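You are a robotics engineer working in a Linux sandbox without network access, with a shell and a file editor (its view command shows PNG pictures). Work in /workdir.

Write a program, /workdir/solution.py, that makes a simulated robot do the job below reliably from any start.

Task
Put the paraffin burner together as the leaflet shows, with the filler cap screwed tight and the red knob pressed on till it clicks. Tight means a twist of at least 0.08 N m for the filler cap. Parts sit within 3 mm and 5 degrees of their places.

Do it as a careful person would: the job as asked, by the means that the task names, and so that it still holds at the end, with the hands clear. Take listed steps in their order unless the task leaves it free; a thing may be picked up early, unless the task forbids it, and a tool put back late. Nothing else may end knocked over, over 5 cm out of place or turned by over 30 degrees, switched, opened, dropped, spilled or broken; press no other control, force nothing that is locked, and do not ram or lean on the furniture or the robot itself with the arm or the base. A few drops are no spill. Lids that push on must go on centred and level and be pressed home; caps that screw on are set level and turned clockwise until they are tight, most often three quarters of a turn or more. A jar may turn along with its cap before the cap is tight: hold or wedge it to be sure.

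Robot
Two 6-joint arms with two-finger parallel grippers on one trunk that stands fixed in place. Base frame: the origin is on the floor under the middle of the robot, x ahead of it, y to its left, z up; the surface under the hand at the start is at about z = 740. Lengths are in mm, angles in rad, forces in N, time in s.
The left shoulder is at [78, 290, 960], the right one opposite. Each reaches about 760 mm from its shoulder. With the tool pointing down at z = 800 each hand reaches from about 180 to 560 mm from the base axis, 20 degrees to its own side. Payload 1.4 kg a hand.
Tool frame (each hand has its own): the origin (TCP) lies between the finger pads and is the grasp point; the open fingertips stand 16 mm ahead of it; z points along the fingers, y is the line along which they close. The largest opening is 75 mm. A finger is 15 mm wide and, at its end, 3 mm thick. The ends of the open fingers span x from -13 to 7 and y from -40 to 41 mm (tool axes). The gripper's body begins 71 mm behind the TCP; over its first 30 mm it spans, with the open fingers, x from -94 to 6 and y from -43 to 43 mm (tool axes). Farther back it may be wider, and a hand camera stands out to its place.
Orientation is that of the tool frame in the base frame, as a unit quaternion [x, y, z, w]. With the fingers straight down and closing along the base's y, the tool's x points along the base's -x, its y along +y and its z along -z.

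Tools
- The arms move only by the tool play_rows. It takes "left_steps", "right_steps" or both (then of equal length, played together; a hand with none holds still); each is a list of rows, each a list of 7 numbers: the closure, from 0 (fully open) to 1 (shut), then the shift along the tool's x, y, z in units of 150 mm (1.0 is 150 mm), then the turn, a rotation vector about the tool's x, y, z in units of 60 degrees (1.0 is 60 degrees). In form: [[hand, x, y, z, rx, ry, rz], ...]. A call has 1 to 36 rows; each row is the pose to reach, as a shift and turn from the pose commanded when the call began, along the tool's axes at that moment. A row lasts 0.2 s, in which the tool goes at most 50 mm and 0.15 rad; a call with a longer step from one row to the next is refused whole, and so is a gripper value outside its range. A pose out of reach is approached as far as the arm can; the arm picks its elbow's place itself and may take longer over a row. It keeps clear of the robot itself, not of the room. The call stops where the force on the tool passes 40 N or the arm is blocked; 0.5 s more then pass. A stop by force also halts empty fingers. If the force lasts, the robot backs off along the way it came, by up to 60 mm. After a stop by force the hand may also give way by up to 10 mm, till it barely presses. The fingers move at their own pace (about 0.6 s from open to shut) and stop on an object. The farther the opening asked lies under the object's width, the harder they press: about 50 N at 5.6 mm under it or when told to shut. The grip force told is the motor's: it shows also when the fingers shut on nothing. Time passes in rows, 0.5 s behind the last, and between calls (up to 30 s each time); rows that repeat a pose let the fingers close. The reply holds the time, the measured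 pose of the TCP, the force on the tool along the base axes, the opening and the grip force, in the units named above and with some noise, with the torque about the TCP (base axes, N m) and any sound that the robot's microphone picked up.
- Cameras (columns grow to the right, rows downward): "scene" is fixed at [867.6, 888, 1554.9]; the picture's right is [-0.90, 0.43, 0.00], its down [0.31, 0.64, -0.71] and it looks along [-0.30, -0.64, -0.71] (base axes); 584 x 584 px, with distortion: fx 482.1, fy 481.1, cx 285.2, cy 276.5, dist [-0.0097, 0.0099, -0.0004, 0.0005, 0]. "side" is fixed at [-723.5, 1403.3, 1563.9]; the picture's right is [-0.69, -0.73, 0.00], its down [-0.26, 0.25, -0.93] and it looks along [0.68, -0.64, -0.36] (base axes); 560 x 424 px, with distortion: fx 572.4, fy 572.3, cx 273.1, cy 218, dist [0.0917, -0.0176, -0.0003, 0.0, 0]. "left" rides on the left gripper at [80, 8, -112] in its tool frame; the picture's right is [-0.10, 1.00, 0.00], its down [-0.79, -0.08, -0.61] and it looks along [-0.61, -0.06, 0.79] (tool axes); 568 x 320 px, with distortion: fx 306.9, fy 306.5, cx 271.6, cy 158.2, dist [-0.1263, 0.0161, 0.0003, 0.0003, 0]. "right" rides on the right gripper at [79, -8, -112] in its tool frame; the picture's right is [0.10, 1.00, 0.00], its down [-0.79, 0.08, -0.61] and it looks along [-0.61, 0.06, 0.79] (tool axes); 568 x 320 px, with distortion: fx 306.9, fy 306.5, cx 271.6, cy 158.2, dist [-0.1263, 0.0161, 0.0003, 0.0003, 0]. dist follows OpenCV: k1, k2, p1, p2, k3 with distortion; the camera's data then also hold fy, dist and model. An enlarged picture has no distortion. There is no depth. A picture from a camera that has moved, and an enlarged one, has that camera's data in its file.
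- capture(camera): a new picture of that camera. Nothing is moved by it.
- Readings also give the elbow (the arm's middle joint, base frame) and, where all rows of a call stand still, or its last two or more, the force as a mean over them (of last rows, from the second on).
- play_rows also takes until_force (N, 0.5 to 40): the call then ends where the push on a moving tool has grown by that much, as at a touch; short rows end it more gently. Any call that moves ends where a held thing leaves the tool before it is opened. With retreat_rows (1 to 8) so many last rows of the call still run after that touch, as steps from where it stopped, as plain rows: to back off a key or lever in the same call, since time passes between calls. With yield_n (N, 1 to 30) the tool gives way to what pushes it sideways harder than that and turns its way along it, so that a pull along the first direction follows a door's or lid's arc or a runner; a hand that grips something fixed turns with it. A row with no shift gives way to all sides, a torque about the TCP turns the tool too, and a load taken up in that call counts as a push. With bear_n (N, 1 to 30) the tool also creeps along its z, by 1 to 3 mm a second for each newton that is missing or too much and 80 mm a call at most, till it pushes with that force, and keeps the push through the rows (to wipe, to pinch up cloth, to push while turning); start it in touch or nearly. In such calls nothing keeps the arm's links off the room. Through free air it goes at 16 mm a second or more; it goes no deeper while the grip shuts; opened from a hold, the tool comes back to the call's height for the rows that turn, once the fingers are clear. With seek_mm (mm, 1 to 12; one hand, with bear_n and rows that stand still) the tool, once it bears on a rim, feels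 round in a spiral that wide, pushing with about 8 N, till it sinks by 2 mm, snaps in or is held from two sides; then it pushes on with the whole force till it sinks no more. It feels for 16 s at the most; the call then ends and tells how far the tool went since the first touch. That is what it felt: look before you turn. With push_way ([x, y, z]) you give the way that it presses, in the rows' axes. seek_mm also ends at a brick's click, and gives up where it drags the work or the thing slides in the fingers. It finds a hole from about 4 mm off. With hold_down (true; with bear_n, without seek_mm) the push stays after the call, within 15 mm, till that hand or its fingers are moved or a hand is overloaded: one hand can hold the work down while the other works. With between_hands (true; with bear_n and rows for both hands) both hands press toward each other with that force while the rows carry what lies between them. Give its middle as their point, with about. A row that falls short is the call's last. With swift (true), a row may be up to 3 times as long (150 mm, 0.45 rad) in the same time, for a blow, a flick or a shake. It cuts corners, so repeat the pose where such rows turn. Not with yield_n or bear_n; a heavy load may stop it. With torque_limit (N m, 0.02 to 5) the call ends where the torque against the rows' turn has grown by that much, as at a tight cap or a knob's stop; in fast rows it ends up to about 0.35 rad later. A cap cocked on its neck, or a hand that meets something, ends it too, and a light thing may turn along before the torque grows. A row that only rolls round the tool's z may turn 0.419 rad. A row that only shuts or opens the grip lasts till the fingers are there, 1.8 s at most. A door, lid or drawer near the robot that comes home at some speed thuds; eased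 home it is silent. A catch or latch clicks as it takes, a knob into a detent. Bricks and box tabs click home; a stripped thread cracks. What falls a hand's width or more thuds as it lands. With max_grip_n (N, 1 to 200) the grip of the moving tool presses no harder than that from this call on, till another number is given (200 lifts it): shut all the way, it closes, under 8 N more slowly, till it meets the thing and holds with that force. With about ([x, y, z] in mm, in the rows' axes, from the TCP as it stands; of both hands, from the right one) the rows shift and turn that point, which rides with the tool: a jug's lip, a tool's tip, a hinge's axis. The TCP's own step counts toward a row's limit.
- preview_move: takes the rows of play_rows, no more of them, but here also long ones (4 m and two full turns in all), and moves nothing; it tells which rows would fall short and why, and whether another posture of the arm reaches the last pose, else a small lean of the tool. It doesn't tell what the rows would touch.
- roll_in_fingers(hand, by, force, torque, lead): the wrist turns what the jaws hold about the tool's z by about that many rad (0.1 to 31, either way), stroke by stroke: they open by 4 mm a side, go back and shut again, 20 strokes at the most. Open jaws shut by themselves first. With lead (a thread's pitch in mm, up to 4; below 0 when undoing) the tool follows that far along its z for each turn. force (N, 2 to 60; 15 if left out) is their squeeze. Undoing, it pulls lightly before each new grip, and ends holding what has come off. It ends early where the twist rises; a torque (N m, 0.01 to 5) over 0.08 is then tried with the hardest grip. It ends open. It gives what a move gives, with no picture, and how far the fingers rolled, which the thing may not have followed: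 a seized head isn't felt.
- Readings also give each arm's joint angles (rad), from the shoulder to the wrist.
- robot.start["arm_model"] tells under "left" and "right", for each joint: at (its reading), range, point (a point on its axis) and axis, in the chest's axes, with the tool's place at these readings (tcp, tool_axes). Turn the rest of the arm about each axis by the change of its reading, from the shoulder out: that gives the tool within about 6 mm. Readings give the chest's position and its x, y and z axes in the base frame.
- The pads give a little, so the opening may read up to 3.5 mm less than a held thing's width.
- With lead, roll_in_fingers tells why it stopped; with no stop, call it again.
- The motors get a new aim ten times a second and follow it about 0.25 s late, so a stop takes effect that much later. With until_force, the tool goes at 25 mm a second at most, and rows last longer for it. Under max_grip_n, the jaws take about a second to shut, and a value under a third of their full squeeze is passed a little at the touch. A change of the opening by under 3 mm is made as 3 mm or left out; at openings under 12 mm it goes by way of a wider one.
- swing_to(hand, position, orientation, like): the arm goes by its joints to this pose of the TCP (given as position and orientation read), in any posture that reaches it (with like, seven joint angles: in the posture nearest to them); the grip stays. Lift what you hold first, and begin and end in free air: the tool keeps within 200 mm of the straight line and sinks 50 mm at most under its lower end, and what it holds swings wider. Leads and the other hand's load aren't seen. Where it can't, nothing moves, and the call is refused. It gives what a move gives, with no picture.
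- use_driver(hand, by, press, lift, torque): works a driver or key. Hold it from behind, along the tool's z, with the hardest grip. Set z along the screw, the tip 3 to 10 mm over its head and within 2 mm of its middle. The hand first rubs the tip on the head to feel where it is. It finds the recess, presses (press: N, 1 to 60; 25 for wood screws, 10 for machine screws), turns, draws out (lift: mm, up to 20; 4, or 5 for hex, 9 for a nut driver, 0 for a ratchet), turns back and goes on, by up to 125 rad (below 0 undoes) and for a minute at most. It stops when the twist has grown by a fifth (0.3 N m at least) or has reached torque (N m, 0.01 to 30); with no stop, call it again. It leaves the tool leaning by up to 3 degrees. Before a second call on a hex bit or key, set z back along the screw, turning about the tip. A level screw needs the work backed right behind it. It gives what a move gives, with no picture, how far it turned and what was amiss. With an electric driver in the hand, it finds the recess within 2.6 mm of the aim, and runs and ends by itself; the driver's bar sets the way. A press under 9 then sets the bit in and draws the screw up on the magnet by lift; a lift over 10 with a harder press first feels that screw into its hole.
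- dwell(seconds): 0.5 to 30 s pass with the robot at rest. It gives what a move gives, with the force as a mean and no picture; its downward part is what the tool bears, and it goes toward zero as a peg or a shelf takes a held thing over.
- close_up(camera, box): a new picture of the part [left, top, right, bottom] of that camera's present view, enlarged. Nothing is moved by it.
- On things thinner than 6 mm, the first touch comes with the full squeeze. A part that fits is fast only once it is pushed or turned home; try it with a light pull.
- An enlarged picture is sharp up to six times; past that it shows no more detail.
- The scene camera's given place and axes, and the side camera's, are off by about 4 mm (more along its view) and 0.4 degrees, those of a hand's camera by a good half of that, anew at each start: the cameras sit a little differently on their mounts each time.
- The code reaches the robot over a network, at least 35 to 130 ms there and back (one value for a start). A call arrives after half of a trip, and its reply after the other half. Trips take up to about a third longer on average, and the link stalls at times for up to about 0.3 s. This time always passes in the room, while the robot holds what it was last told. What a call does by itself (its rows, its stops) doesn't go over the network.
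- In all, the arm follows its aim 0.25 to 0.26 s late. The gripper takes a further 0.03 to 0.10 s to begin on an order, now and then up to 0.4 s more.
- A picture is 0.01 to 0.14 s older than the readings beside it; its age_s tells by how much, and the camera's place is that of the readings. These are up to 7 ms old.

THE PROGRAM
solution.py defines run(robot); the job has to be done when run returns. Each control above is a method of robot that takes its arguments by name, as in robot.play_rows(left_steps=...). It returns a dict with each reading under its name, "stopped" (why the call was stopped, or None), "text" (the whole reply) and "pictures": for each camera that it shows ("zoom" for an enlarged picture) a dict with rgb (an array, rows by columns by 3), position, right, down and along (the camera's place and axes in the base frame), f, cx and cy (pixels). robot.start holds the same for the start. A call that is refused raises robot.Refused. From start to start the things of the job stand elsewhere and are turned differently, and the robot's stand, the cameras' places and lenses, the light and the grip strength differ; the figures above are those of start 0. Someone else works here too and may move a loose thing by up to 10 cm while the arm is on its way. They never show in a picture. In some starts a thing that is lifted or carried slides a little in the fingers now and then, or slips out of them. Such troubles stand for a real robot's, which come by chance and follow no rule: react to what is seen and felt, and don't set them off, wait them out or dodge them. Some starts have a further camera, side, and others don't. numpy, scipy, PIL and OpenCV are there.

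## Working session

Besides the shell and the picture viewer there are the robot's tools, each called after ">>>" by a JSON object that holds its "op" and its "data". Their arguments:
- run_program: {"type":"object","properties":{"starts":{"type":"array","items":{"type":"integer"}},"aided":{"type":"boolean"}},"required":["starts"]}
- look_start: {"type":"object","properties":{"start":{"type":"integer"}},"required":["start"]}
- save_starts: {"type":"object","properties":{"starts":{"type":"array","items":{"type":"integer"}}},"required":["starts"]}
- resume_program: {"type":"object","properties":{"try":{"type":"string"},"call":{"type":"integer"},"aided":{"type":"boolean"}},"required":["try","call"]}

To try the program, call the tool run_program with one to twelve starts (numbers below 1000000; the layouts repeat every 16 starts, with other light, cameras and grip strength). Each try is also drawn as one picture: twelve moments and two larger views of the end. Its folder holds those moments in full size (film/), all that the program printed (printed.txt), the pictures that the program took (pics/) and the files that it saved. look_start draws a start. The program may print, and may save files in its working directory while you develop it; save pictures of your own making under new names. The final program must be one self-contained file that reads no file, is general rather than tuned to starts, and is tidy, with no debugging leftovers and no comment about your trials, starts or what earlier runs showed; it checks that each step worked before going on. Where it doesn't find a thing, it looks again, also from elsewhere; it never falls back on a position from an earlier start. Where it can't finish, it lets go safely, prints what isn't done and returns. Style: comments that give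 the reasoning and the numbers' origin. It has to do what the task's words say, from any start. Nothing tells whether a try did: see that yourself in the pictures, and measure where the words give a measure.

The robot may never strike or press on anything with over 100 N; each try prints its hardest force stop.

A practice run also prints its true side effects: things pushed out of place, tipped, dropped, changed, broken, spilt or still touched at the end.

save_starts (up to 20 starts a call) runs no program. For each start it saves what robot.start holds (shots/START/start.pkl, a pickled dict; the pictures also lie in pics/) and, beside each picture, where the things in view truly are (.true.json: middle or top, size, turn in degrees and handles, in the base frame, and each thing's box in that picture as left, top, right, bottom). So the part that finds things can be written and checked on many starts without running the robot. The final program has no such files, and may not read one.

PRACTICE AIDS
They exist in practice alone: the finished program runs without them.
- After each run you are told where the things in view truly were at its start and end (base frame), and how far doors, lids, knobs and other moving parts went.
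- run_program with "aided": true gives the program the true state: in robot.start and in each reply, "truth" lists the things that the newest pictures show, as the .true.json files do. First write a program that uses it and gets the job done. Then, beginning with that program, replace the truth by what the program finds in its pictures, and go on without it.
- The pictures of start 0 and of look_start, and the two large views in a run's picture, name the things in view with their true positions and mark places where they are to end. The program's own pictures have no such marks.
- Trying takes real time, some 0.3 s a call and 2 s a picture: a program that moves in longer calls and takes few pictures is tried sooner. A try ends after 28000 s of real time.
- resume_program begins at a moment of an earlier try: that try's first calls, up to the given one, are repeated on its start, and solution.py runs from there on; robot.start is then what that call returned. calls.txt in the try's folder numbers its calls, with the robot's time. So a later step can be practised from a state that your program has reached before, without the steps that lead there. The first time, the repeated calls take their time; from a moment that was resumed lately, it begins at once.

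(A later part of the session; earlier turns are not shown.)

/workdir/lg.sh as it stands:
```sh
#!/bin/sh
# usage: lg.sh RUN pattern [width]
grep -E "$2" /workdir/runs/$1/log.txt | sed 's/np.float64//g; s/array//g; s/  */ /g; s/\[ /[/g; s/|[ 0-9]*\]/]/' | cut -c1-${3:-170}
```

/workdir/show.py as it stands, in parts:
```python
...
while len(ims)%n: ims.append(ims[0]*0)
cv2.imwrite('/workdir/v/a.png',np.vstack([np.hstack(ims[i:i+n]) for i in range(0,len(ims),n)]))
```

>>> {"op": "run_program", "data": {"starts": [32,34,39,42], "aided": true}}

```text
start 32: the program ran to its end; ended at 1089 s after 420 calls; force stops 0; side effects: ps jacket is still touched; picture: runs/015_start32/film.png
truly, at the start (base frame, mm): paraffin burner tank middle [503.0, 240.0, 791.0], turned -175.0 degrees; burner wick middle [573.0, 100.0, 762.0], turned 11.0 degrees; burner collar middle [400.0, -119.0, 758.0], turned 132.0 degrees; narrow flame tube middle [581.0, -155.0, 773.0], turned 54.0 degrees; wide flame tube middle [327.0, 272.0, 780.0], turned 156.0 degrees; burner jacket middle [669.0, -188.0, 780.0], turned 52.0 degrees; flame spreader middle [482.0, -100.0, 754.0], turned 180.0 degrees; burner leg middle [346.0, -232.0, 819.0], turned -83.0 degrees; burner leg middle [352.0, -282.0, 819.0], turned -83.0 degrees; burner leg middle [358.0, -331.0, 819.0], turned -83.0 degrees; pot stand middle [608.0, 523.0, 753.0], turned 64.0 degrees; filler cap middle [439.0, 0.0, 749.0], turned -118.0 degrees; wick knob middle [341.0, 196.0, 749.0], turned -36.0 degrees; leg holder middle [352.0, -282.0, 756.0], turned -83.0 degrees
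truly, at the end (base frame, mm): paraffin burner tank middle [499.0, 243.0, 791.0], turned -178.0 degrees; burner wick middle [499.0, 243.0, 817.0], turned 25.0 degrees; burner collar middle [499.0, 243.0, 813.0], turned -168.0 degrees; narrow flame tube middle [499.0, 243.0, 868.0], turned 89.0 degrees; wide flame tube middle [499.0, 243.0, 863.0], turned 155.0 degrees; burner jacket middle [270.0, -283.0, 1006.0], turned 77.0 degrees; flame spreader middle [482.0, -100.0, 754.0], turned 180.0 degrees; burner leg middle [346.0, -232.0, 819.0], turned -83.0 degrees; burner leg middle [352.0, -282.0, 819.0], turned -83.0 degrees; burner leg middle [358.0, -331.0, 819.0], turned -83.0 degrees; pot stand middle [608.0, 523.0, 753.0], turned 64.0 degrees; filler cap middle [496.0, 305.0, 806.0], turned -81.0 degrees; wick knob middle [446.0, 210.0, 811.0], turned -17.0 degrees; leg holder middle [352.0, -282.0, 756.0], turned -83.0 degrees
At the jacket: there is no way to bring the jacket to its place.
At the jacket: there is no way to bring the jacket to its place.
At the jacket: there is no way to bring the jacket to its place.
At the jacket: there is no way to bring the jacket to its place.
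At the jacket: there is no way to bring the jacket to its place.
At the jacket: there is no way to bring the jacket to its place.
Not in place: jacket, spreader, leg, leg, leg, pot stand.

start 34: the program ran to its end; ended at 641 s after 213 calls; force stops 0; side effects: ps wick is still touched; picture: runs/015_start34/film.png
truly, at the start (base frame, mm): paraffin burner tank middle [503.0, 260.0, 791.0], turned -82.0 degrees; burner wick middle [517.0, -58.0, 762.0], turned 91.0 degrees; burner collar middle [280.0, -26.0, 758.0], turned 19.0 degrees; narrow flame tube middle [621.0, -186.0, 773.0], turned -85.0 degrees; wide flame tube middle [318.0, 357.0, 780.0], turned -165.0 degrees; burner jacket middle [269.0, 243.0, 780.0], turned -6.0 degrees; flame spreader middle [335.0, 138.0, 754.0], turned -174.0 degrees; burner leg middle [454.0, -82.0, 819.0], turned -90.0 degrees; burner leg middle [454.0, -132.0, 819.0], turned -90.0 degrees; burner leg middle [454.0, -182.0, 819.0], turned -90.0 degrees; pot stand middle [405.0, 540.0, 753.0], turned 174.0 degrees; filler cap middle [521.0, 52.0, 749.0], turned -94.0 degrees; wick knob middle [341.0, 233.0, 749.0], turned -79.0 degrees; leg holder middle [454.0, -132.0, 756.0], turned -90.0 degrees
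truly, at the end (base frame, mm): paraffin burner tank middle [503.0, 259.0, 791.0], turned -87.0 degrees; burner wick middle [297.0, -278.0, 1018.0], turned 112.0 degrees; burner collar middle [280.0, -26.0, 758.0], turned 19.0 degrees; narrow flame tube middle [621.0, -186.0, 773.0], turned -85.0 degrees; wide flame tube middle [318.0, 357.0, 780.0], turned -165.0 degrees; burner jacket middle [269.0, 243.0, 780.0], turned -6.0 degrees; flame spreader middle [335.0, 138.0, 754.0], turned -174.0 degrees; burner leg middle [454.0, -82.0, 819.0], turned -90.0 degrees; burner leg middle [454.0, -132.0, 819.0], turned -90.0 degrees; burner leg middle [454.0, -182.0, 819.0], turned -90.0 degrees; pot stand middle [405.0, 540.0, 753.0], turned 174.0 degrees; filler cap middle [441.0, 256.0, 806.0], turned -75.0 degrees; wick knob middle [537.0, 207.0, 811.0], turned -66.0 degrees; leg holder middle [454.0, -132.0, 756.0], turned -90.0 degrees
At the wick: there is no way to set the wick down.
At the wick: there is no way to bring the wick to its place.
At the wick: there is no way to bring the wick to its place.
At the wick: there is no way to bring the wick to its place.
At the wick: there is no way to bring the wick to its place.
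At the wick: there is no way to bring the wick to its place.
Not in place: wick, collar, narrow tube, wide tube, jacket, spreader, leg, leg, leg, pot stand.

start 39: the program ran to its end; ended at 850 s after 331 calls; force stops 0; side effects: ps wick is still touched; picture: runs/015_start39/film.png
truly, at the start (base frame, mm): paraffin burner tank middle [571.0, 139.0, 791.0], turned -3.0 degrees; burner wick middle [667.0, -34.0, 762.0], turned 138.0 degrees; burner collar middle [573.0, -77.0, 758.0], turned 69.0 degrees; narrow flame tube middle [628.0, -198.0, 773.0], turned -48.0 degrees; wide flame tube middle [553.0, 301.0, 780.0], turned 158.0 degrees; burner jacket middle [424.0, -386.0, 780.0], turned -134.0 degrees; flame spreader middle [444.0, -78.0, 754.0], turned 30.0 degrees; burner leg middle [457.0, -176.0, 819.0], turned -112.0 degrees; burner leg middle [438.0, -222.0, 819.0], turned -112.0 degrees; burner leg middle [420.0, -269.0, 819.0], turned -112.0 degrees; pot stand middle [482.0, 492.0, 753.0], turned -137.0 degrees; filler cap middle [406.0, 11.0, 749.0], turned -140.0 degrees; wick knob middle [442.0, 277.0, 749.0], turned -11.0 degrees; leg holder middle [438.0, -222.0, 756.0], turned -112.0 degrees
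truly, at the end (base frame, mm): paraffin burner tank middle [567.0, 141.0, 791.0], turned -16.0 degrees; burner wick middle [306.0, -268.0, 1034.0], turned 111.0 degrees; burner collar middle [573.0, -77.0, 758.0], turned 69.0 degrees; narrow flame tube middle [628.0, -198.0, 773.0], turned -48.0 degrees; wide flame tube middle [553.0, 301.0, 780.0], turned 158.0 degrees; burner jacket middle [424.0, -386.0, 780.0], turned -134.0 degrees; flame spreader middle [444.0, -78.0, 754.0], turned 30.0 degrees; burner leg middle [457.0, -176.0, 819.0], turned -112.0 degrees; burner leg middle [438.0, -222.0, 819.0], turned -112.0 degrees; burner leg middle [420.0, -269.0, 819.0], turned -112.0 degrees; pot stand middle [482.0, 492.0, 753.0], turned -137.0 degrees; filler cap middle [550.0, 81.0, 806.0], turned -121.0 degrees; wick knob middle [627.0, 156.0, 811.0], turned -20.0 degrees; leg holder middle [438.0, -222.0, 756.0], turned -112.0 degrees
At the wick: the wick doesn't show in the fingers.
At the wick: the wick doesn't show in the fingers.
At the wick: the wick doesn't show in the fingers.
At the wick: the wick doesn't show in the fingers.
At the wick: the wick doesn't show in the fingers.
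At the wick: the wick doesn't show in the fingers.
Not in place: wick, collar, narrow tube, wide tube, jacket, spreader, leg, leg, leg, pot stand.

start 42: the program ran to its end; ended at 1708 s after 673 calls; force stops 0; side effects: none; picture: runs/015_start42/film.png
truly, at the start (base frame, mm): paraffin burner tank middle [495.0, 324.0, 791.0], turned -98.0 degrees; burner wick middle [397.0, 161.0, 762.0], turned 64.0 degrees; burner collar middle [330.0, 45.0, 758.0], turned -58.0 degrees; narrow flame tube middle [515.0, 86.0, 773.0], turned -37.0 degrees; wide flame tube middle [327.0, 256.0, 780.0], turned 134.0 degrees; burner jacket middle [669.0, -140.0, 780.0], turned 135.0 degrees; flame spreader middle [632.0, -268.0, 754.0], turned 67.0 degrees; burner leg middle [461.0, -112.0, 819.0], turned -61.0 degrees; burner leg middle [485.0, -156.0, 819.0], turned -61.0 degrees; burner leg middle [509.0, -199.0, 819.0], turned -61.0 degrees; pot stand middle [353.0, 586.0, 753.0], turned -154.0 degrees; filler cap middle [547.0, 164.0, 749.0], turned 2.0 degrees; wick knob middle [519.0, 491.0, 749.0], turned -134.0 degrees; leg holder middle [485.0, -156.0, 756.0], turned -61.0 degrees
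truly, at the end (base frame, mm): paraffin burner tank middle [490.0, 311.0, 791.0], turned -115.0 degrees; burner wick middle [490.0, 312.0, 817.0], turned 89.0 degrees; burner collar middle [490.0, 312.0, 813.0], turned 3.0 degrees; narrow flame tube middle [489.0, 311.0, 868.0], turned -9.0 degrees; wide flame tube middle [490.0, 312.0, 863.0], turned 161.0 degrees; burner jacket middle [491.0, 312.0, 857.0], turned -121.0 degrees; flame spreader middle [490.0, 312.0, 905.0], turned 145.0 degrees; burner leg middle [556.0, 279.0, 864.0], turned -16.0 degrees; burner leg middle [484.0, 385.0, 864.0], turned -1.0 degrees; burner leg middle [429.0, 269.0, 864.0], turned -17.0 degrees; pot stand middle [490.0, 311.0, 933.0], turned 124.0 degrees; filler cap middle [434.0, 338.0, 806.0], turned 21.0 degrees; wick knob middle [495.0, 249.0, 811.0], turned -179.0 degrees; leg holder middle [484.0, -152.0, 756.0], turned -61.0 degrees
At the collar: the collar isn't where it was.
At the spreader: the spreader isn't where it was.
The burner is put together.
```

```bash
cd /workdir && ./lg.sh 015_start42 "plan|REPLY|TROUBLE|after|TRUTH|stroke|screw|set down|load" 190 | head -90
```

```text
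[275] plan knob 6.29 left 20.0 None takes 3.66 mounts 2.53
[336] REPLY left ['heard: snap']
[341] #31 after knob 0.65 216 [-0.13 0.03 0.06] [0.33 -0.26]
[341] TRUTH ((([-0.53, -0.03, 0. ]), 0), 'tank', ([495., 324.]), -68)
[341] plan filler cap 6.56 left 10.0 None takes 3.23 mounts 3.18
[418] screw [0. -112. 120.]
[450] stroke 232.22 None z [-1.09 0.87 -2.18] M [-0.04, -0.18, -0.03] F [0.5 -0.5 3.1] dq [-0.86 4.97 15.23 6.67 7.14 -1.66] w 30.9
[476] stroke 232.16 None z [0.31 -0.82 -2.1 ] M [-0.06, 0.05, 0.03] F [3.3 -1.4 2.8] dq [-4.29 5.17 13.87 10.95 7.23 -2.98] w 30.9
[502] stroke 231.99 None z [0.1 0.7 -2.21] M [-0.02, 0.11, 0.05] F [3.1 -0.8 3.4] dq [-1.98 7.44 11.57 13.23 7.36 -4.69] w 30.6
[526] stroke 229.8 None z [0.9 10.32 -3.03] M [0.03, -0.18, 0.27] F [-0.3 -1.1 1.3] dq [9.22 -0.02 12.64 26.71 -21.92 -33.51] w 30.8
[550] stroke 229.28 None z [0.91 11.85 -2.32] M [-0.02, 0.05, 0.31] F [2.5 1.9 1.7] dq [9.62 -4.87 13.24 30.74 -35.86 -38.09] w 30.6
[573] REPLY left ['stopped in row 36 (left hand): the held thing left the tool; the commanded pose is now the measured one']
[573] stroke 196.63 stopped in row 36 (left hand): the held thing left the tool; the commanded pose is now the measured one z [-7.96 26.18 5.23] M [0.04, -0.04, -0.05] F [-3.4 0.8 0.3] dq [0
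[577] #42 after filler cap 0.7 135 [-0.03 -0.03 0.18] [-0.22 0.23]
[577] TRUTH ((([-0.78, 0.26, 0. ]), 0), 'tank', ([490., 311.]), -85)
[577] plan wick 3.59 left 10.0 None takes 0.86 mounts 2.72
[630] #52 after wick 0.53 336 [-0.37 0.57 0.06] [0.04 -0.24]
[630] TRUTH ((([-1. , 0.09, 0. ]), 0), 'tank', ([490., 311.]), -85)
[630] plan collar 6.0 left 0.0 None takes 2.68 mounts 3.32
[658] TROUBLE collar the collar isn't where it was
[710] plan collar 6.49 left 0.0 None takes 2.96 mounts 3.32
[788] #64 after collar 0.5 538 [-0.24 -0.3 0.14] [0.27 0.28]
[788] TRUTH ((([-1.08, -0.91, 0. ]), 0), 'tank', ([490., 311.]), -85)
[788] plan narrow tube 2.63 left 10.0 None takes 0.73 mounts 1.9
[877] #73 after narrow tube 0.45 278 [0.12 0.12 1.05] [0.16 -0.73]
[877] TRUTH ((([-0.09, -1. , 1. ]), 0), 'tank', ([490., 311.]), -85)
[877] plan wide tube 2.93 left 20.0 None takes 0.67 mounts 2.1
[956] #84 after wide tube 0.54 441 [0.21 0.96 -0.23] [-0.13 -0.46]
[956] TRUTH ((([0.09, 1. , 0. ]), 0), 'tank', ([490., 311.]), -85)
[956] plan jacket 14.88 right 44.0 [358.86 54.16] takes 2.25 mounts 2.64
[1007] #89 load jacket 0.71 318 0.89 [1.29 -0.17 1.14 -0.35 0.07 -0. ]
[1011] set down hover [1.44 -0.59 5.53 0.07 -0.01 0.13]
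[1013] set down [7.67 -1.54 -0.66 -0.26 -1.56 -0.36] [-0.1 1.4 2.3] [-4.02 12.64 10.94 -7.25 -1.45 -1.51]
[1016] plan jacket 3.97 left 20.0 None takes 1.29 mounts 2.64
[1093] #96 after jacket 0.51 347 [-0.62 0.14 0.1 ] [0.14 0.06]
[1093] TRUTH ((([-0.91, 1.08, 0. ]), 0), 'tank', ([490., 311.]), -85)
[1093] plan spreader 26.97 right 28.0 [399.22 49.93] takes 4.76 mounts 7.22
[1121] TROUBLE spreader the spreader isn't where it was
[1172] plan spreader 26.96 right 28.0 [399.7 49.86] takes 4.77 mounts 7.22
[1205] #106 load spreader 0.71 189 0.69 [-0.15 -1.27 -0.86 -0.12 0.3 0. ]
[1211] set down hover [-2.37 0.34 1.08 -0.18 0.38 -0.03]
[1213] set down [1.14 1.11 -1.4 -0.25 -0.19 -0.07] [0.5 0.7 2.2] [-6.05 9. 21.23 -21.22 5.76 -1.39]
[1216] plan spreader 10.86 left 10.0 None takes 3.23 mounts 7.22
[1291] #115 after spreader 0.57 198 [-0.08 -0.64 0.58] [0.1 0.23]
[1291] TRUTH ((([-1.08, -0.91, 1. ]), 0), 'tank', ([490., 311.]), -85)
[1291] plan leg 3.04 left 28.0 None takes 0.84 mounts 2.08
[1398] #122 after leg 0.71 268 [0.05 -0.12 -2.72] [-0.03 0.04]
[1398] TRUTH ((([0.63, -1.13, 0. ]), 0), 'tank', ([490., 311.]), -85)
[1398] plan leg 3.28 left 44.0 None takes 0.85 mounts 1.93
[1496] #130 after leg 0.68 251 [-0.05 -0.07 -1.96] [0.04 0.01]
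[1496] TRUTH ((([-0.24, 0.47, 0. ]), 0), 'tank', ([490., 311.]), -85)
[1496] plan leg 3.78 left 52.0 None takes 0.69 mounts 1.83
[1640] #140 after leg 0.65 242 [0.09 -0.25 -2.13] [-0.04 0.17]
[1640] TRUTH ((([-0.48, -0.34, 0. ]), 0), 'tank', ([490., 311.]), -85)
[1640] plan pot stand 7.22 left 10.0 None takes 3.48 mounts 3.3
[1694] #147 after pot stand 0.39 1905 [0.12 0.05 -0.02] [-0.02 -0.03]
[1694] TRUTH ((([0., 0., -2.]), 0), 'tank', ([490., 311.]), -85)
```

```bash
cd /workdir && ./lg.sh 015_start42 "see (collar|spreader)" 120; for s in 32 34 39; do echo == $s; ./lg.sh 015_start$s "." 200 | tac | awk '/plan/{print; exit} {print}' | tac | grep -v "tank \[" | head -16; done
```

```text
[207] #17 see collar 0.54 420 0.83 [3.31 2.24 2.13] 30
[247] #20 see spreader 0.05 135 1.65 [-23.56 25.11 0.26] 30
[249] #21 see spreader 0.06 134 2.19 [13.26 32.26 0.47] 30
[252] #22 see spreader 0.55 143 0.39 [11.72 1.57 -3.79] 30
[585] #44 see collar 0.59 419 0.6 [0.15 1.8 1.13] 20
[639] #53 see collar 0.64 423 0.7 [-0.36 -0.99 2.48] 20
[653] #54 see collar 0.02 426 4.54 [1.11 -2.73 -0.17] 10
[656] #55 see collar 0.06 392 4.63 [-4.58 2.43 0.21] 5
[710] #56 see collar 0.57 421 1.68 [1.06 -0.5 3.04] 30
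[715] #57 see collar 0.61 427 0.24 [0.29 0.45 2.95] 20
[720] #58 see collar 0.62 433 0.56 [-2.26 -0.17 0.26] 10
[723] #59 see collar 0.6 398 0.32 [-0.13 -0.13 -0.24] 5
[1105] #97 see spreader 0.68 144 0.27 [2.02 1.09 -2.12] 20
[1108] #98 see spreader 0.79 136 0.17 [0.16 0.29 -0.02] 10
[1111] #99 see spreader 0.77 125 0.86 [-0.5 -0.99 0.31] 5
[1113] #100 see spreader 0.75 126 0.44 [-0.71 2.94 -0.08] 5
[1172] #101 see spreader 0.63 145 0.26 [-0.01 -0.48 -2.32] 30
[1182] #102 see spreader 0.69 144 0.65 [-0.1 0.43 -1.83] 20
[1185] #103 see spreader 0.76 136 0.46 [0.18 0.93 -0.26] 10
[1188] #104 see spreader 0.79 125 0.61 [-0.61 -1.3 0.25] 5
[1190] #105 see spreader 0.76 125 0.42 [-1.18 1.41 -0.05] 5
[1224] #107 see spreader 0.69 138 0.41 [3.6 0.98 1.35] 20
[1240] #108 see spreader 0.76 143 0.61 [-0.93 -0.05 0.47] 10
[1243] #109 see spreader 0.75 126 0.52 [-0.16 0.5 -0.28] 5
== 32
[1002] plan jacket 8.33 right 68.0 None takes 2.02 mounts 2.61
[1010] #95 see jacket 0.66 306 0.5 [-0.89 0.86 1.27] 20
[1017] #96 see jacket 0.74 123 5.0 [1.29 0.65 -0.7 ] 10
[1017] grasp miss [-35.39 3.82 -47.06 -0.58 -0.43 -0.14]
[1020] #97 see jacket 0.9 159 0.53 [3.62 -0.31 -0.45] 5
[1020] grasp miss [-0.29 0.76 -2.43 0.11 0.02 0.07]
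[1022] width 58.8 18.2 [-0.81 0.66 -2.58 -0.05 -0.02 0.21]
[1029] #98 cal 0.39 1316
[1034] TROUBLE jacket there is no way to bring the jacket to its place
[1038] #99 cal 0.39 1318
[1042] TROUBLE jacket there is no way to bring the jacket to its place
[1047] #100 cal 0.39 1318
[1051] TROUBLE jacket there is no way to bring the jacket to its place
[1055] #101 cal 0.39 1318
[1060] TROUBLE jacket there is no way to bring the jacket to its place
[1064] #102 cal 0.4 1318
== 34
[579] plan wick 14.28 right 10.0 [390.51 43.51] takes 2.77 mounts 2.74
[590] #38 see wick 0.51 211 0.72 [1.73 2. -0.1 ] 20
[590] #39 see narrow tube 0.74 176 0.65 [-0.63 4.69 1. ] 20
[597] #40 see wick 0.51 211 0.55 [2.54 -4.41 0.4 ] 10
[597] grasp miss [-1.42 4.89 -57.54 -0.27 -0. -0.2 ]
[600] #41 see wick 0.54 209 1.14 [-0.53 -0.33 0.38] 5
[600] grasp miss [-1.14 1.42 -0.41 -0.17 -0.03 0.27]
[603] width 37.4 17.2 [-0.95 -0.39 3.24 -0.04 -0.22 -0.14]
[611] TROUBLE wick there is no way to set the wick down
[616] #42 cal 0.64 876
[616] TROUBLE wick there is no way to bring the wick to its place
[618] #43 cal 0.65 876
[618] TROUBLE wick there is no way to bring the wick to its place
[620] #44 cal 0.66 879
[620] TROUBLE wick there is no way to bring the wick to its place
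[622] #45 cal 0.66 879
== 39
[642] plan wick 5.12 right 52.0 None takes 1.85 mounts 2.8
[653] #40 see wick 0.52 213 0.17 [0.07 0.32 0.08] 20
[668] #41 see wick 0.56 188 0.44 [-0.04 -0.8 0.31] 10
[668] grasp miss [-25.27 8. -52.51 -0.91 0.27 -0.11]
[671] #42 see wick 0.71 134 0.77 [3.61 -0.72 -0.18] 5
[671] grasp miss [3.61 2.04 -3.3 -0.18 0.15 -0.03]
[674] #43 see wick 0.7 126 0.31 [-1.48 2.9 -0.59] 5
[674] grasp miss [-1.8 -5.91 1.61 0.23 0.26 -0.14]
[679] width 37.2 17.9 [5.31 0.45 2.86 0.13 0.46 -0.4 ]
[685] #44 cal 0.3 872
[685] #45 spot tank 0.69 882
[703] #46 sight wick 0.67 360 [0.36 2.94 1.11] 0.67 616 [-0.58 0.07 -0.33] | part 0.68 170 dhold [1.15 -0.52 1.75 0.03 -0.01 0. ]
[703] off [0.01 2.49 30.99] tilt [0.15 -0.57] sd [0.25 0.21 0.13 0.44 0.47 0.01]
[706] #47 sight wick 0.58 408 [1.72 0.39 0.18] 0.57 390 [-0.5 -0.01 -0.37] | part 0.68 165 dhold [-0.22 0.02 0.01 0.03 -0.02 0. ]
[706] off [-0.79 4.25 2.74] tilt [0.16 -0.08] sd [0.16 0.19 0.11 0.42 0.34 0.01]
[709] #48 sight wick 0.59 398 [0.48 2.3 1.34] 0.58 403 [-0.49 -0.02 -0.36] | part 0.66 165 dhold [0.16 -0.07 0.07 0.03 -0.22 0. ]
```

```bash
cd /workdir && ./lg.sh 015_start39 "." 170 | tac | awk '/plan/{print; exit} {print}' | tac | grep -v "tank \[" | sed -n '17,40p'; ./lg.sh 015_start42 "." 120 | awk '/#97/,/TROUBLE/' | grep -v see
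```

```text
[709] off [-0.17 -3.09 1.27] tilt [0.25 0.23] sd [0.17 0.19 0.11 0.4 0.35 0.01]
[711] #49 sight wick 0.59 385 [0.5 2.97 0.72] 0.59 446 [-0.46 0. -0.35] | part 0.67 164 dhold [0.19 0.04 -0.01 0.01 0.02 0. ]
[711] off [0.86 -0.17 9.03] tilt [-0.22 -0.03] sd [0.18 0.19 0.11 0.4 0.35 0.01]
[711] at [0.86 -0.17 48.03] tilt [-0.22 -0.03] F [1. 0.7 0.3] dq [-6.25 -14.53 41.76 -31.94 10.24 -0.55] w 37.2
[714] at [2.65 0.45 37.29] tilt [-0.7 -0.2] F [-1.1 -1.6 3.3] dq [-5.94 -2.19 54.18 -47.86 9.62 0.62] w 37.2
[718] at [2.92 1.6 35.23] tilt [-1.18 -0.51] F [-2.3 -2.2 0.5] dq [-7.32 0.21 34.3 -20.38 9.13 -1.03] w 37.2
[718] at [2.92 1.6 35.23] tilt [-1.18 -0.51] F [-2.3 -2.2 0.5] dq [-7.32 0.21 34.3 -20.38 9.13 -1.03] w 37.2
[721] at [11.88 6.42 27.13] tilt [-3.7 -1.87] F [-4.8 -4.5 6.9] dq [-6.86 39.16 51.06 -26.09 9.17 -1.66] w 37.2
[725] at [13.71 6.17 27.56] tilt [-4.44 -2.2 ] F [-3.5 -2.9 6.4] dq [-6.75 42.25 36.15 -0.26 2.56 -5.65] w 36.9
[729] at [14.31 6.54 27.86] tilt [-4.67 -2.36] F [-2.3 -1.7 5.5] dq [-6.81 42.58 32.91 7.65 2.22 -6.66] w 36.9
[733] at [15.11 7.72 27.46] tilt [-5.04 -2.4 ] F [-2.1 -1.5 4.3] dq [-9.16 39.68 32.37 17.09 -2.94 -7.35] w 36.9
[734] at [13.76 8.94 26.72] tilt [-4.5 -2.08] F [-0.3 -2.7 5.5] dq [-3. 35.61 43.34 71.01 -1.39 -2.29] w 36.9
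[736] at [12.55 9.47 24.11] tilt [-4.28 -1.99] F [0.3 0.1 10.7] dq [-3.67 74.29 67.34 163.4 3.09 -1.33] w 36.9
[736] #50 sight wick 0.49 405 [-2.27 4.18 -4.33] 0.56 260 [0.62 0.31 -0.73] | part 0.13 138 dhold [4.44 0.17 -7.11 -0.02 -1.88 0. ]
[736] off [19.2 9.8 -16.8] tilt [-6.42 -2.8 ] sd [0.35 0.44 0.29 0.62 0.6 0.01]
[736] TROUBLE wick the wick doesn't show in the fingers
[741] #51 cal 0.63 515
[749] #52 sight wick 0.62 399 [1.35 2.48 1.83] 0.58 248 [0.67 4.93 -2.06] | part 0.22 67 dhold [-1.07 0.18 2.7 0.01 1.69 -0. ]
[749] off [-4.39 3.08 20.85] tilt [2.15 1.06] sd [1.43 0.45 0.52 0.64 1.71 0.01]
[752] #53 sight wick 0.59 392 [2.68 0.74 1.17] 0.61 195 [0.66 5.06 -2.01] | part 0.26 67 dhold [-0.41 -0.04 0.06 -0.01 0.21 -0. ]
[752] off [0.36 5.03 15.02] tilt [-0.51 -0.64] sd [1.23 0.38 0.49 0.6 1.66 0.01]
[754] #54 sight wick 0.59 403 [0.29 2.75 0.14] 0.59 192 [0.66 5. -2.04] | part 0.26 67 dhold [-1.14 -0.07 0.21 -0.01 0.34 0. ]
[754] off [4.35 -4.94 15.26] tilt [-0.79 -0.11] sd [1.2 0.47 0.42 0.63 1.5 0.01]
[757] #55 sight wick 0.59 383 [-0.57 3.38 -0.25] 0.59 196 [0.65 5. -2.04] | part 0.26 67 dhold [-0.38 -0.02 0.18 -0.05 -0.62 -0. ]
[1108] grasp miss [-16.12 6.5 -54.29 -0.65 -0.06 0.08]
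[1111] grasp miss [-3.58 2.05 -0.48 -0.1 -0.69 0.23]
[1113] grasp miss [-3.02 -5.59 -1.11 -0.02 -0.04 -0.41]
[1117] width 30.3 16.3 [-1.57 0.1 0.57 0.12 -0.33 0.23]
[1121] TROUBLE spreader the spreader isn't where it was
```

```bash
cd /workdir && cat > sheet.py <<'EOF'
import cv2,numpy as np,sys
# usage: sheet.py ncols scale RUN:n,n,n RUN:n ...   (every view of a note is one tile)
n=int(sys.argv[1]); s=float(sys.argv[2]); ims=[]
for a in sys.argv[3:]:
    r,ks=a.split(':'); r=r.replace('_','_start')
    for k in ks.split(','):
        im=cv2.imread(f'/workdir/runs/{r}/n{int(k):03d}.jpg')
        ims+=[cv2.resize(t,None,fx=s,fy=s,interpolation=cv2.INTER_AREA) for t in np.split(im,im.shape[1]//852,1)]
while len(ims)%n: ims.append(ims[0]*0)
cv2.imwrite('/workdir/v/a.png',np.vstack([np.hstack(ims[i:i+n]) for i in range(0,len(ims),n)]))
EOF
python3 sheet.py 4 .55 015_39:49,50,52 015_42:53,54,55,100 015_32:96,97
```

```text
(no output)
```

View /workdir/v/a.png

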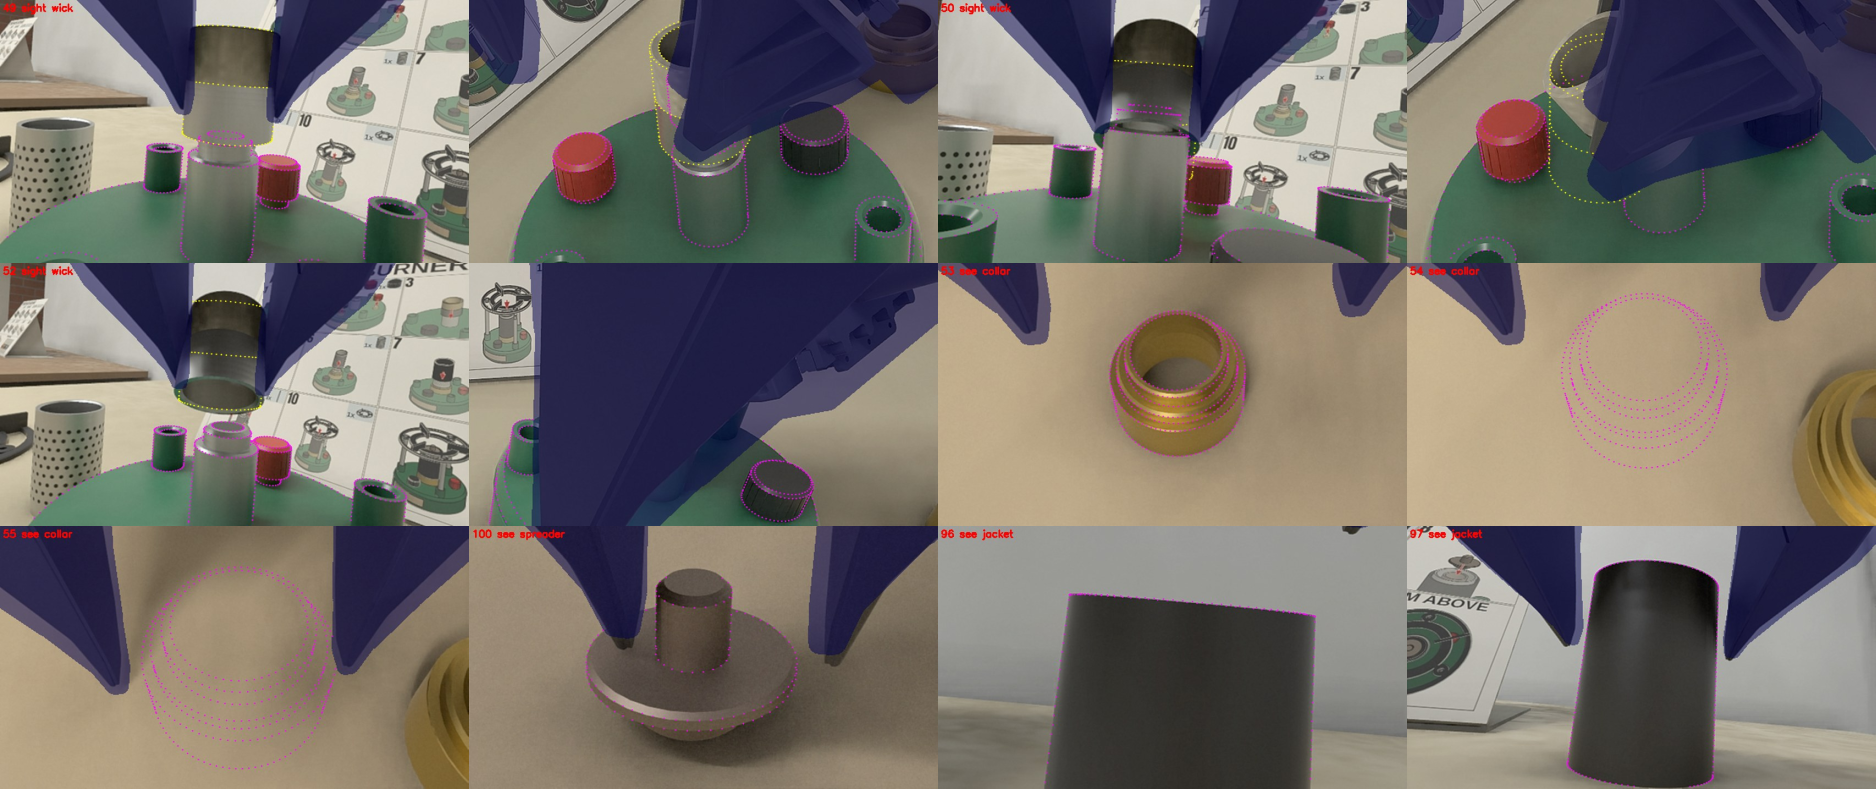

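```bash
cd /workdir && cat > ins.py <<'EOF'
import re,sys
for run in sys.argv[1:]:
    out=''
    for l in open(f'/workdir/runs/{run}/log.txt'):
        nums=lambda s:[float(x) for x in re.findall(r'-?\d+\.?\d*',s)]
        l=l[13:]
        if l.startswith('plan'): out+='\n'+' '.join(l.split()[1:]).split(' takes')[0].replace('None','')+':'
        elif l.strip().startswith('off'): out+=' o(%.1f,%.1f,%.0f)'%tuple(nums(l)[:3])
        elif l.strip().startswith('at'):
            t=' (%.1f,%.1f,%.0f)'%tuple(nums(l)[:3])
            if not out.endswith(t): out+=t
        elif 'TROUBLE' in l: out+=' TROUBLE'
    print(run,out)
EOF
python3 ins.py 015_start42 015_start32 | cut -c1-330; ./lg.sh 015_start34 "stroke|screw" 130;  ./lg.sh 015_start39 "stroke|screw" 130
```

```text
015_start42 
knob 6.29 left 20.0 : o(-4.3,2.3,16) o(1.0,-0.1,11) (1.0,-0.1,22) (1.4,0.1,9) (-0.8,-1.3,0) (-0.2,-2.4,-1) (-0.8,-4.6,-3) (-1.5,-4.7,-5) (-2.2,-6.9,-8)
filler cap 6.56 left 10.0 : o(0.8,1.3,20) o(0.7,1.4,6) o(-1.6,0.6,4) o(0.5,0.6,6) (0.5,0.6,18) (0.7,-0.1,5) (0.6,-0.3,5)
wick 3.59 left 10.0 : o(2.6,-2.6,32) o(0.1,0.1,6) (0.1,0.1,45) (-0.5,-0.0,26) (-0.5,0.6,-1) (0.2,0.0,-2)
collar 6.0 left 0.0 : TROUBLE
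collar 6.49 left 0.0 : o(-0.4,-2.7,20) o(0.1,1.2,4) o(-0.8,-0.1,7) (-0.8,-0.1,51) (-0.2,-1.9,31) (-2.8,-0.9,-1) (-1.0,-1.3,-2)
narrow tube 2.63 left 10.0 : o(4.3,-1.3,17) o(-1.6,1.4,10) o(-3.0,0.0,4) o(-0.4,-0.6,4) (-0.4,-0.6,13) (-0.2,-0.3,0) (0.3,-0.7,-0)
wide tube 2.93 left 20.0 : o(-0.9,-3.5,88) o(1.5,2.7,3) o(-1.1,0.9,5) o(-0.8,-1.4,2) o(1.2,1.5,6) (1.2,1.5,14) (0.9,1.7,-1) (1.1,0.6,-1)
jacket 14.88 right 44.0 [358.86 54.16]:
jacket 3.97 left 20.0 : o(0.8,-2.5,19) o(0.1,-0.7,5) (0.1,-0.7,91) (-0.6,-1.2,73) (-0.5,-0.2,-1) (-0.1,-1.3,-2)
spreader 26.97 right 28.0 [399.22 49.93]: TROUBLE
spreader 26.96 right 28.0 [399.7 49.86]:
spreader 10.86 left 10.0 : o(3.7,-1.4,24) o(-1.1,-0.6,6) o(-4.0,-0.0,1) o(-0.7,-0.2,2) (-0.7,-0.2,12) (-0.3,-0.8,0) (-0.1,-1.3,-1)
leg 3.04 left 28.0 : o(0.9,-2.9,13) o(-0.9,-0.4,6) (-0.9,-0.4,30) (-0.2,0.1,15) (0.0,0.4,-1) (1.3,-2.2,-4)
leg 3.28 left 44.0 : o(-1.2,-0.9,19) o(-0.7,-0.7,4) (-0.7,-0.7,28) (-0.9,3.1,18) (0.2,5.0,-4) (-0.5,3.7,-5)
leg 3.78 left 52.0 : o(2.7,0.5,17) o(-1.5,1.2,9) o(-2.1,-0.9,3) o(0.2,-0.1,4) (0.2,-0.1,28) (1.8,4.6,14) (2.2,5.5,-0) (3.2,4.1,-2)
pot stand 7.22 left 10.0 : o(-2.3,-5.2,12) o(-0.1,0.1,5) (-0.1,0.1,17) (1.3,-0.1,-1) (2.5,1.8,-4)
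015_start32 
knob 5.05 left 0.0 : o(-1.8,-0.5,20) o(-1.4,0.8,7) o(0.4,1.1,4) o(0.5,-0.8,3) (0.5,-0.8,15) (-0.4,0.9,4) (-1.4,0.5,3) (-1.3,-0.6,2) (-1.7,-0.3,0)
filler cap 6.27 left 10.0 : o(0.1,3.7,21) o(-0.5,1.9,6) o(-1.9,-3.5,3) o(-0.8,-0.4,4) (-0.8,-0.4,16) (-0.3,-0.1,6) (-0.7,-1.2,6)
wick 3.71 left 20.0 : o(-1.1,-1.9,30) o(-1.3,0.9,7) o(1.1,0.6,5) o(-0.1,0.9,4) (-0.1,0.9,43) (0.2,0.2,26) (-0.1,0.9,-0) (0.3,-0.2,-1)
collar 6.62 left 20.0 : o(4.9,0.8,17) o(-1.7,0.9,12) o(-2.1,-2.7,5) o(-0.9,-0.1,4) (-0.9,-0.1,48) (-0.2,-0.3,32) (-0.4,0.2,-0) (0.2,-0.2,-1)
narrow tube 4.4 left 52.0 : o(2.3,3.7,15) o(-2.0,0.2,10) o(-1.3,-3.0,3) o(-0.4,0.1,5) (-0.4,0.1,14) (-0.8,0.2,1) (-0.4,-0.5,0)
wide tube 2.82 left 20.0 : o(2.6,-0.7,87) o(-1.1,1.8,3) o(0.2,-1.1,3) o(0.1,1.2,6) o(-2.7,-0.8,4) (-2.7,-0.8,12) (-2.6,-0.6,-1) (-2.2,-1.8,-2)
jacket 8.33 right 68.0 : TROUBLE TROUBLE TROUBLE TROUBLE TROUBLE TROUBLE
[416] screw [0. -120. 112.]
[446] stroke 232.05 None z [0.29 0.99 -2.39] M [-0.08, -0.03, 0.08] F [2. -1.5 3.3] dq [-4.74 7.34 13.99 7.44 -2.81 -5.64] w 30.8
[472] stroke 231.7 None z [-0.12 1.97 -2.65] M [-0.12, -0.05, 0.05] F [3.3 -0.9 2.9] dq [-3.85 6.24 7.54 15.9 -0.94 -6.59] w 30.8
[499] stroke 231.88 None z [0.09 -0.21 -3.01] M [-0.06, 0.09, -0.02] F [1.7 -1.9 2.5] dq [-4.67 -1.13 16.78 5.47 4.08 -5.49] w 31.
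[525] stroke 230.48 None z [4.67 8.07 -3.61] M [0.07, -0.06, 0.25] F [2.1 -0.4 -0.2] dq [6.81 -2.92 12.97 28.11 -23.78 -19.01] w 3
[550] stroke 230.31 None z [3.67 9.67 -3.33] M [0.0, -0.03, 0.16] F [1.8 0.4 2.7] dq [8.21 -0.94 6.8 31.78 -28.77 -20.52] w 30.8
[575] stroke 230.04 None z [-1.81 4.4 -4.77] M [-0.03, -0.12, 0.18] F [0.4 -1.4 2. ] dq [-0.04 -2.08 10.14 10.86 -4.66 -33.81] w 3
[395] screw [36. -56. 56.]
[418] stroke 112.06 None z [2.49 7.54 -2.46] M [0.06, -0.02, 0.03] F [-3.5 -0.4 1.1] dq [0.28 31.32 -13.07 45.37 -7.72 2.04] w 31.
[432] stroke 102.4 stopped in row 20 (left hand): the torque grew by the amount asked; the commanded pose is now the measured one 
[454] stroke 96.8 stopped in row 19 (left hand): the torque grew by the amount asked; the commanded pose is now the measured one z
[476] stroke 104.76 stopped in row 21 (left hand): the torque grew by the amount asked; the commanded pose is now the measured one
[496] stroke 112.1 None z [3.05 8.46 -0.94] M [0.08, 0.02, 0.06] F [5.3 -0.1 2.8] dq [1.83 32.39 -2.56 28.26 -8.15 -0.13] w 30.7
[512] stroke 112.48 None z [1.9 5.74 -0.99] M [0.02, -0.17, 0.04] F [-2. 1. 1.6] dq [-1.09 27.34 12.08 17.48 -1.09 2.84] w 30.7
[528] stroke 111.01 None z [2.63 2.98 -1.78] M [0.03, -0.13, 0.29] F [-2.9 -0.8 1.6] dq [-3.91 31.52 -6.6 51.63 -0.18 -35.14] w 30
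[541] stroke 61.47 stopped in row 13 (left hand): the held thing left the tool; the commanded pose is now the measured one z [17.5
[564] stroke 111.77 stopped in row 21 (left hand): the held thing left the tool; the commanded pose is now the measured one z [6.1
[585] stroke 101.61 stopped in row 19 (left hand): the held thing left the tool; the commanded pose is now the measured one z [0.2
[607] stroke 112.95 None z [4.08 -4.17 -8.17] M [-0.04, -0.05, 0.01] F [0.9 -1.8 1.5] dq [-6.72 28.23 -6.1 60.91 14.69 -0.67] w 0.
[622] stroke 113.37 None z [4.71 -6.38 -4.33] M [-0.01, -0.1, 0.06] F [0.1 -0.7 0.3] dq [-4.38 28.21 -5.09 63.85 7.15 3.66] w 0.0
[638] stroke 113.47 None z [2.71 -6.17 -4.66] M [0.03, -0.02, -0.01] F [1. -1.1 0.1] dq [-8.25 24.44 -0.41 55.82 11.16 -1.46] w 0.
```

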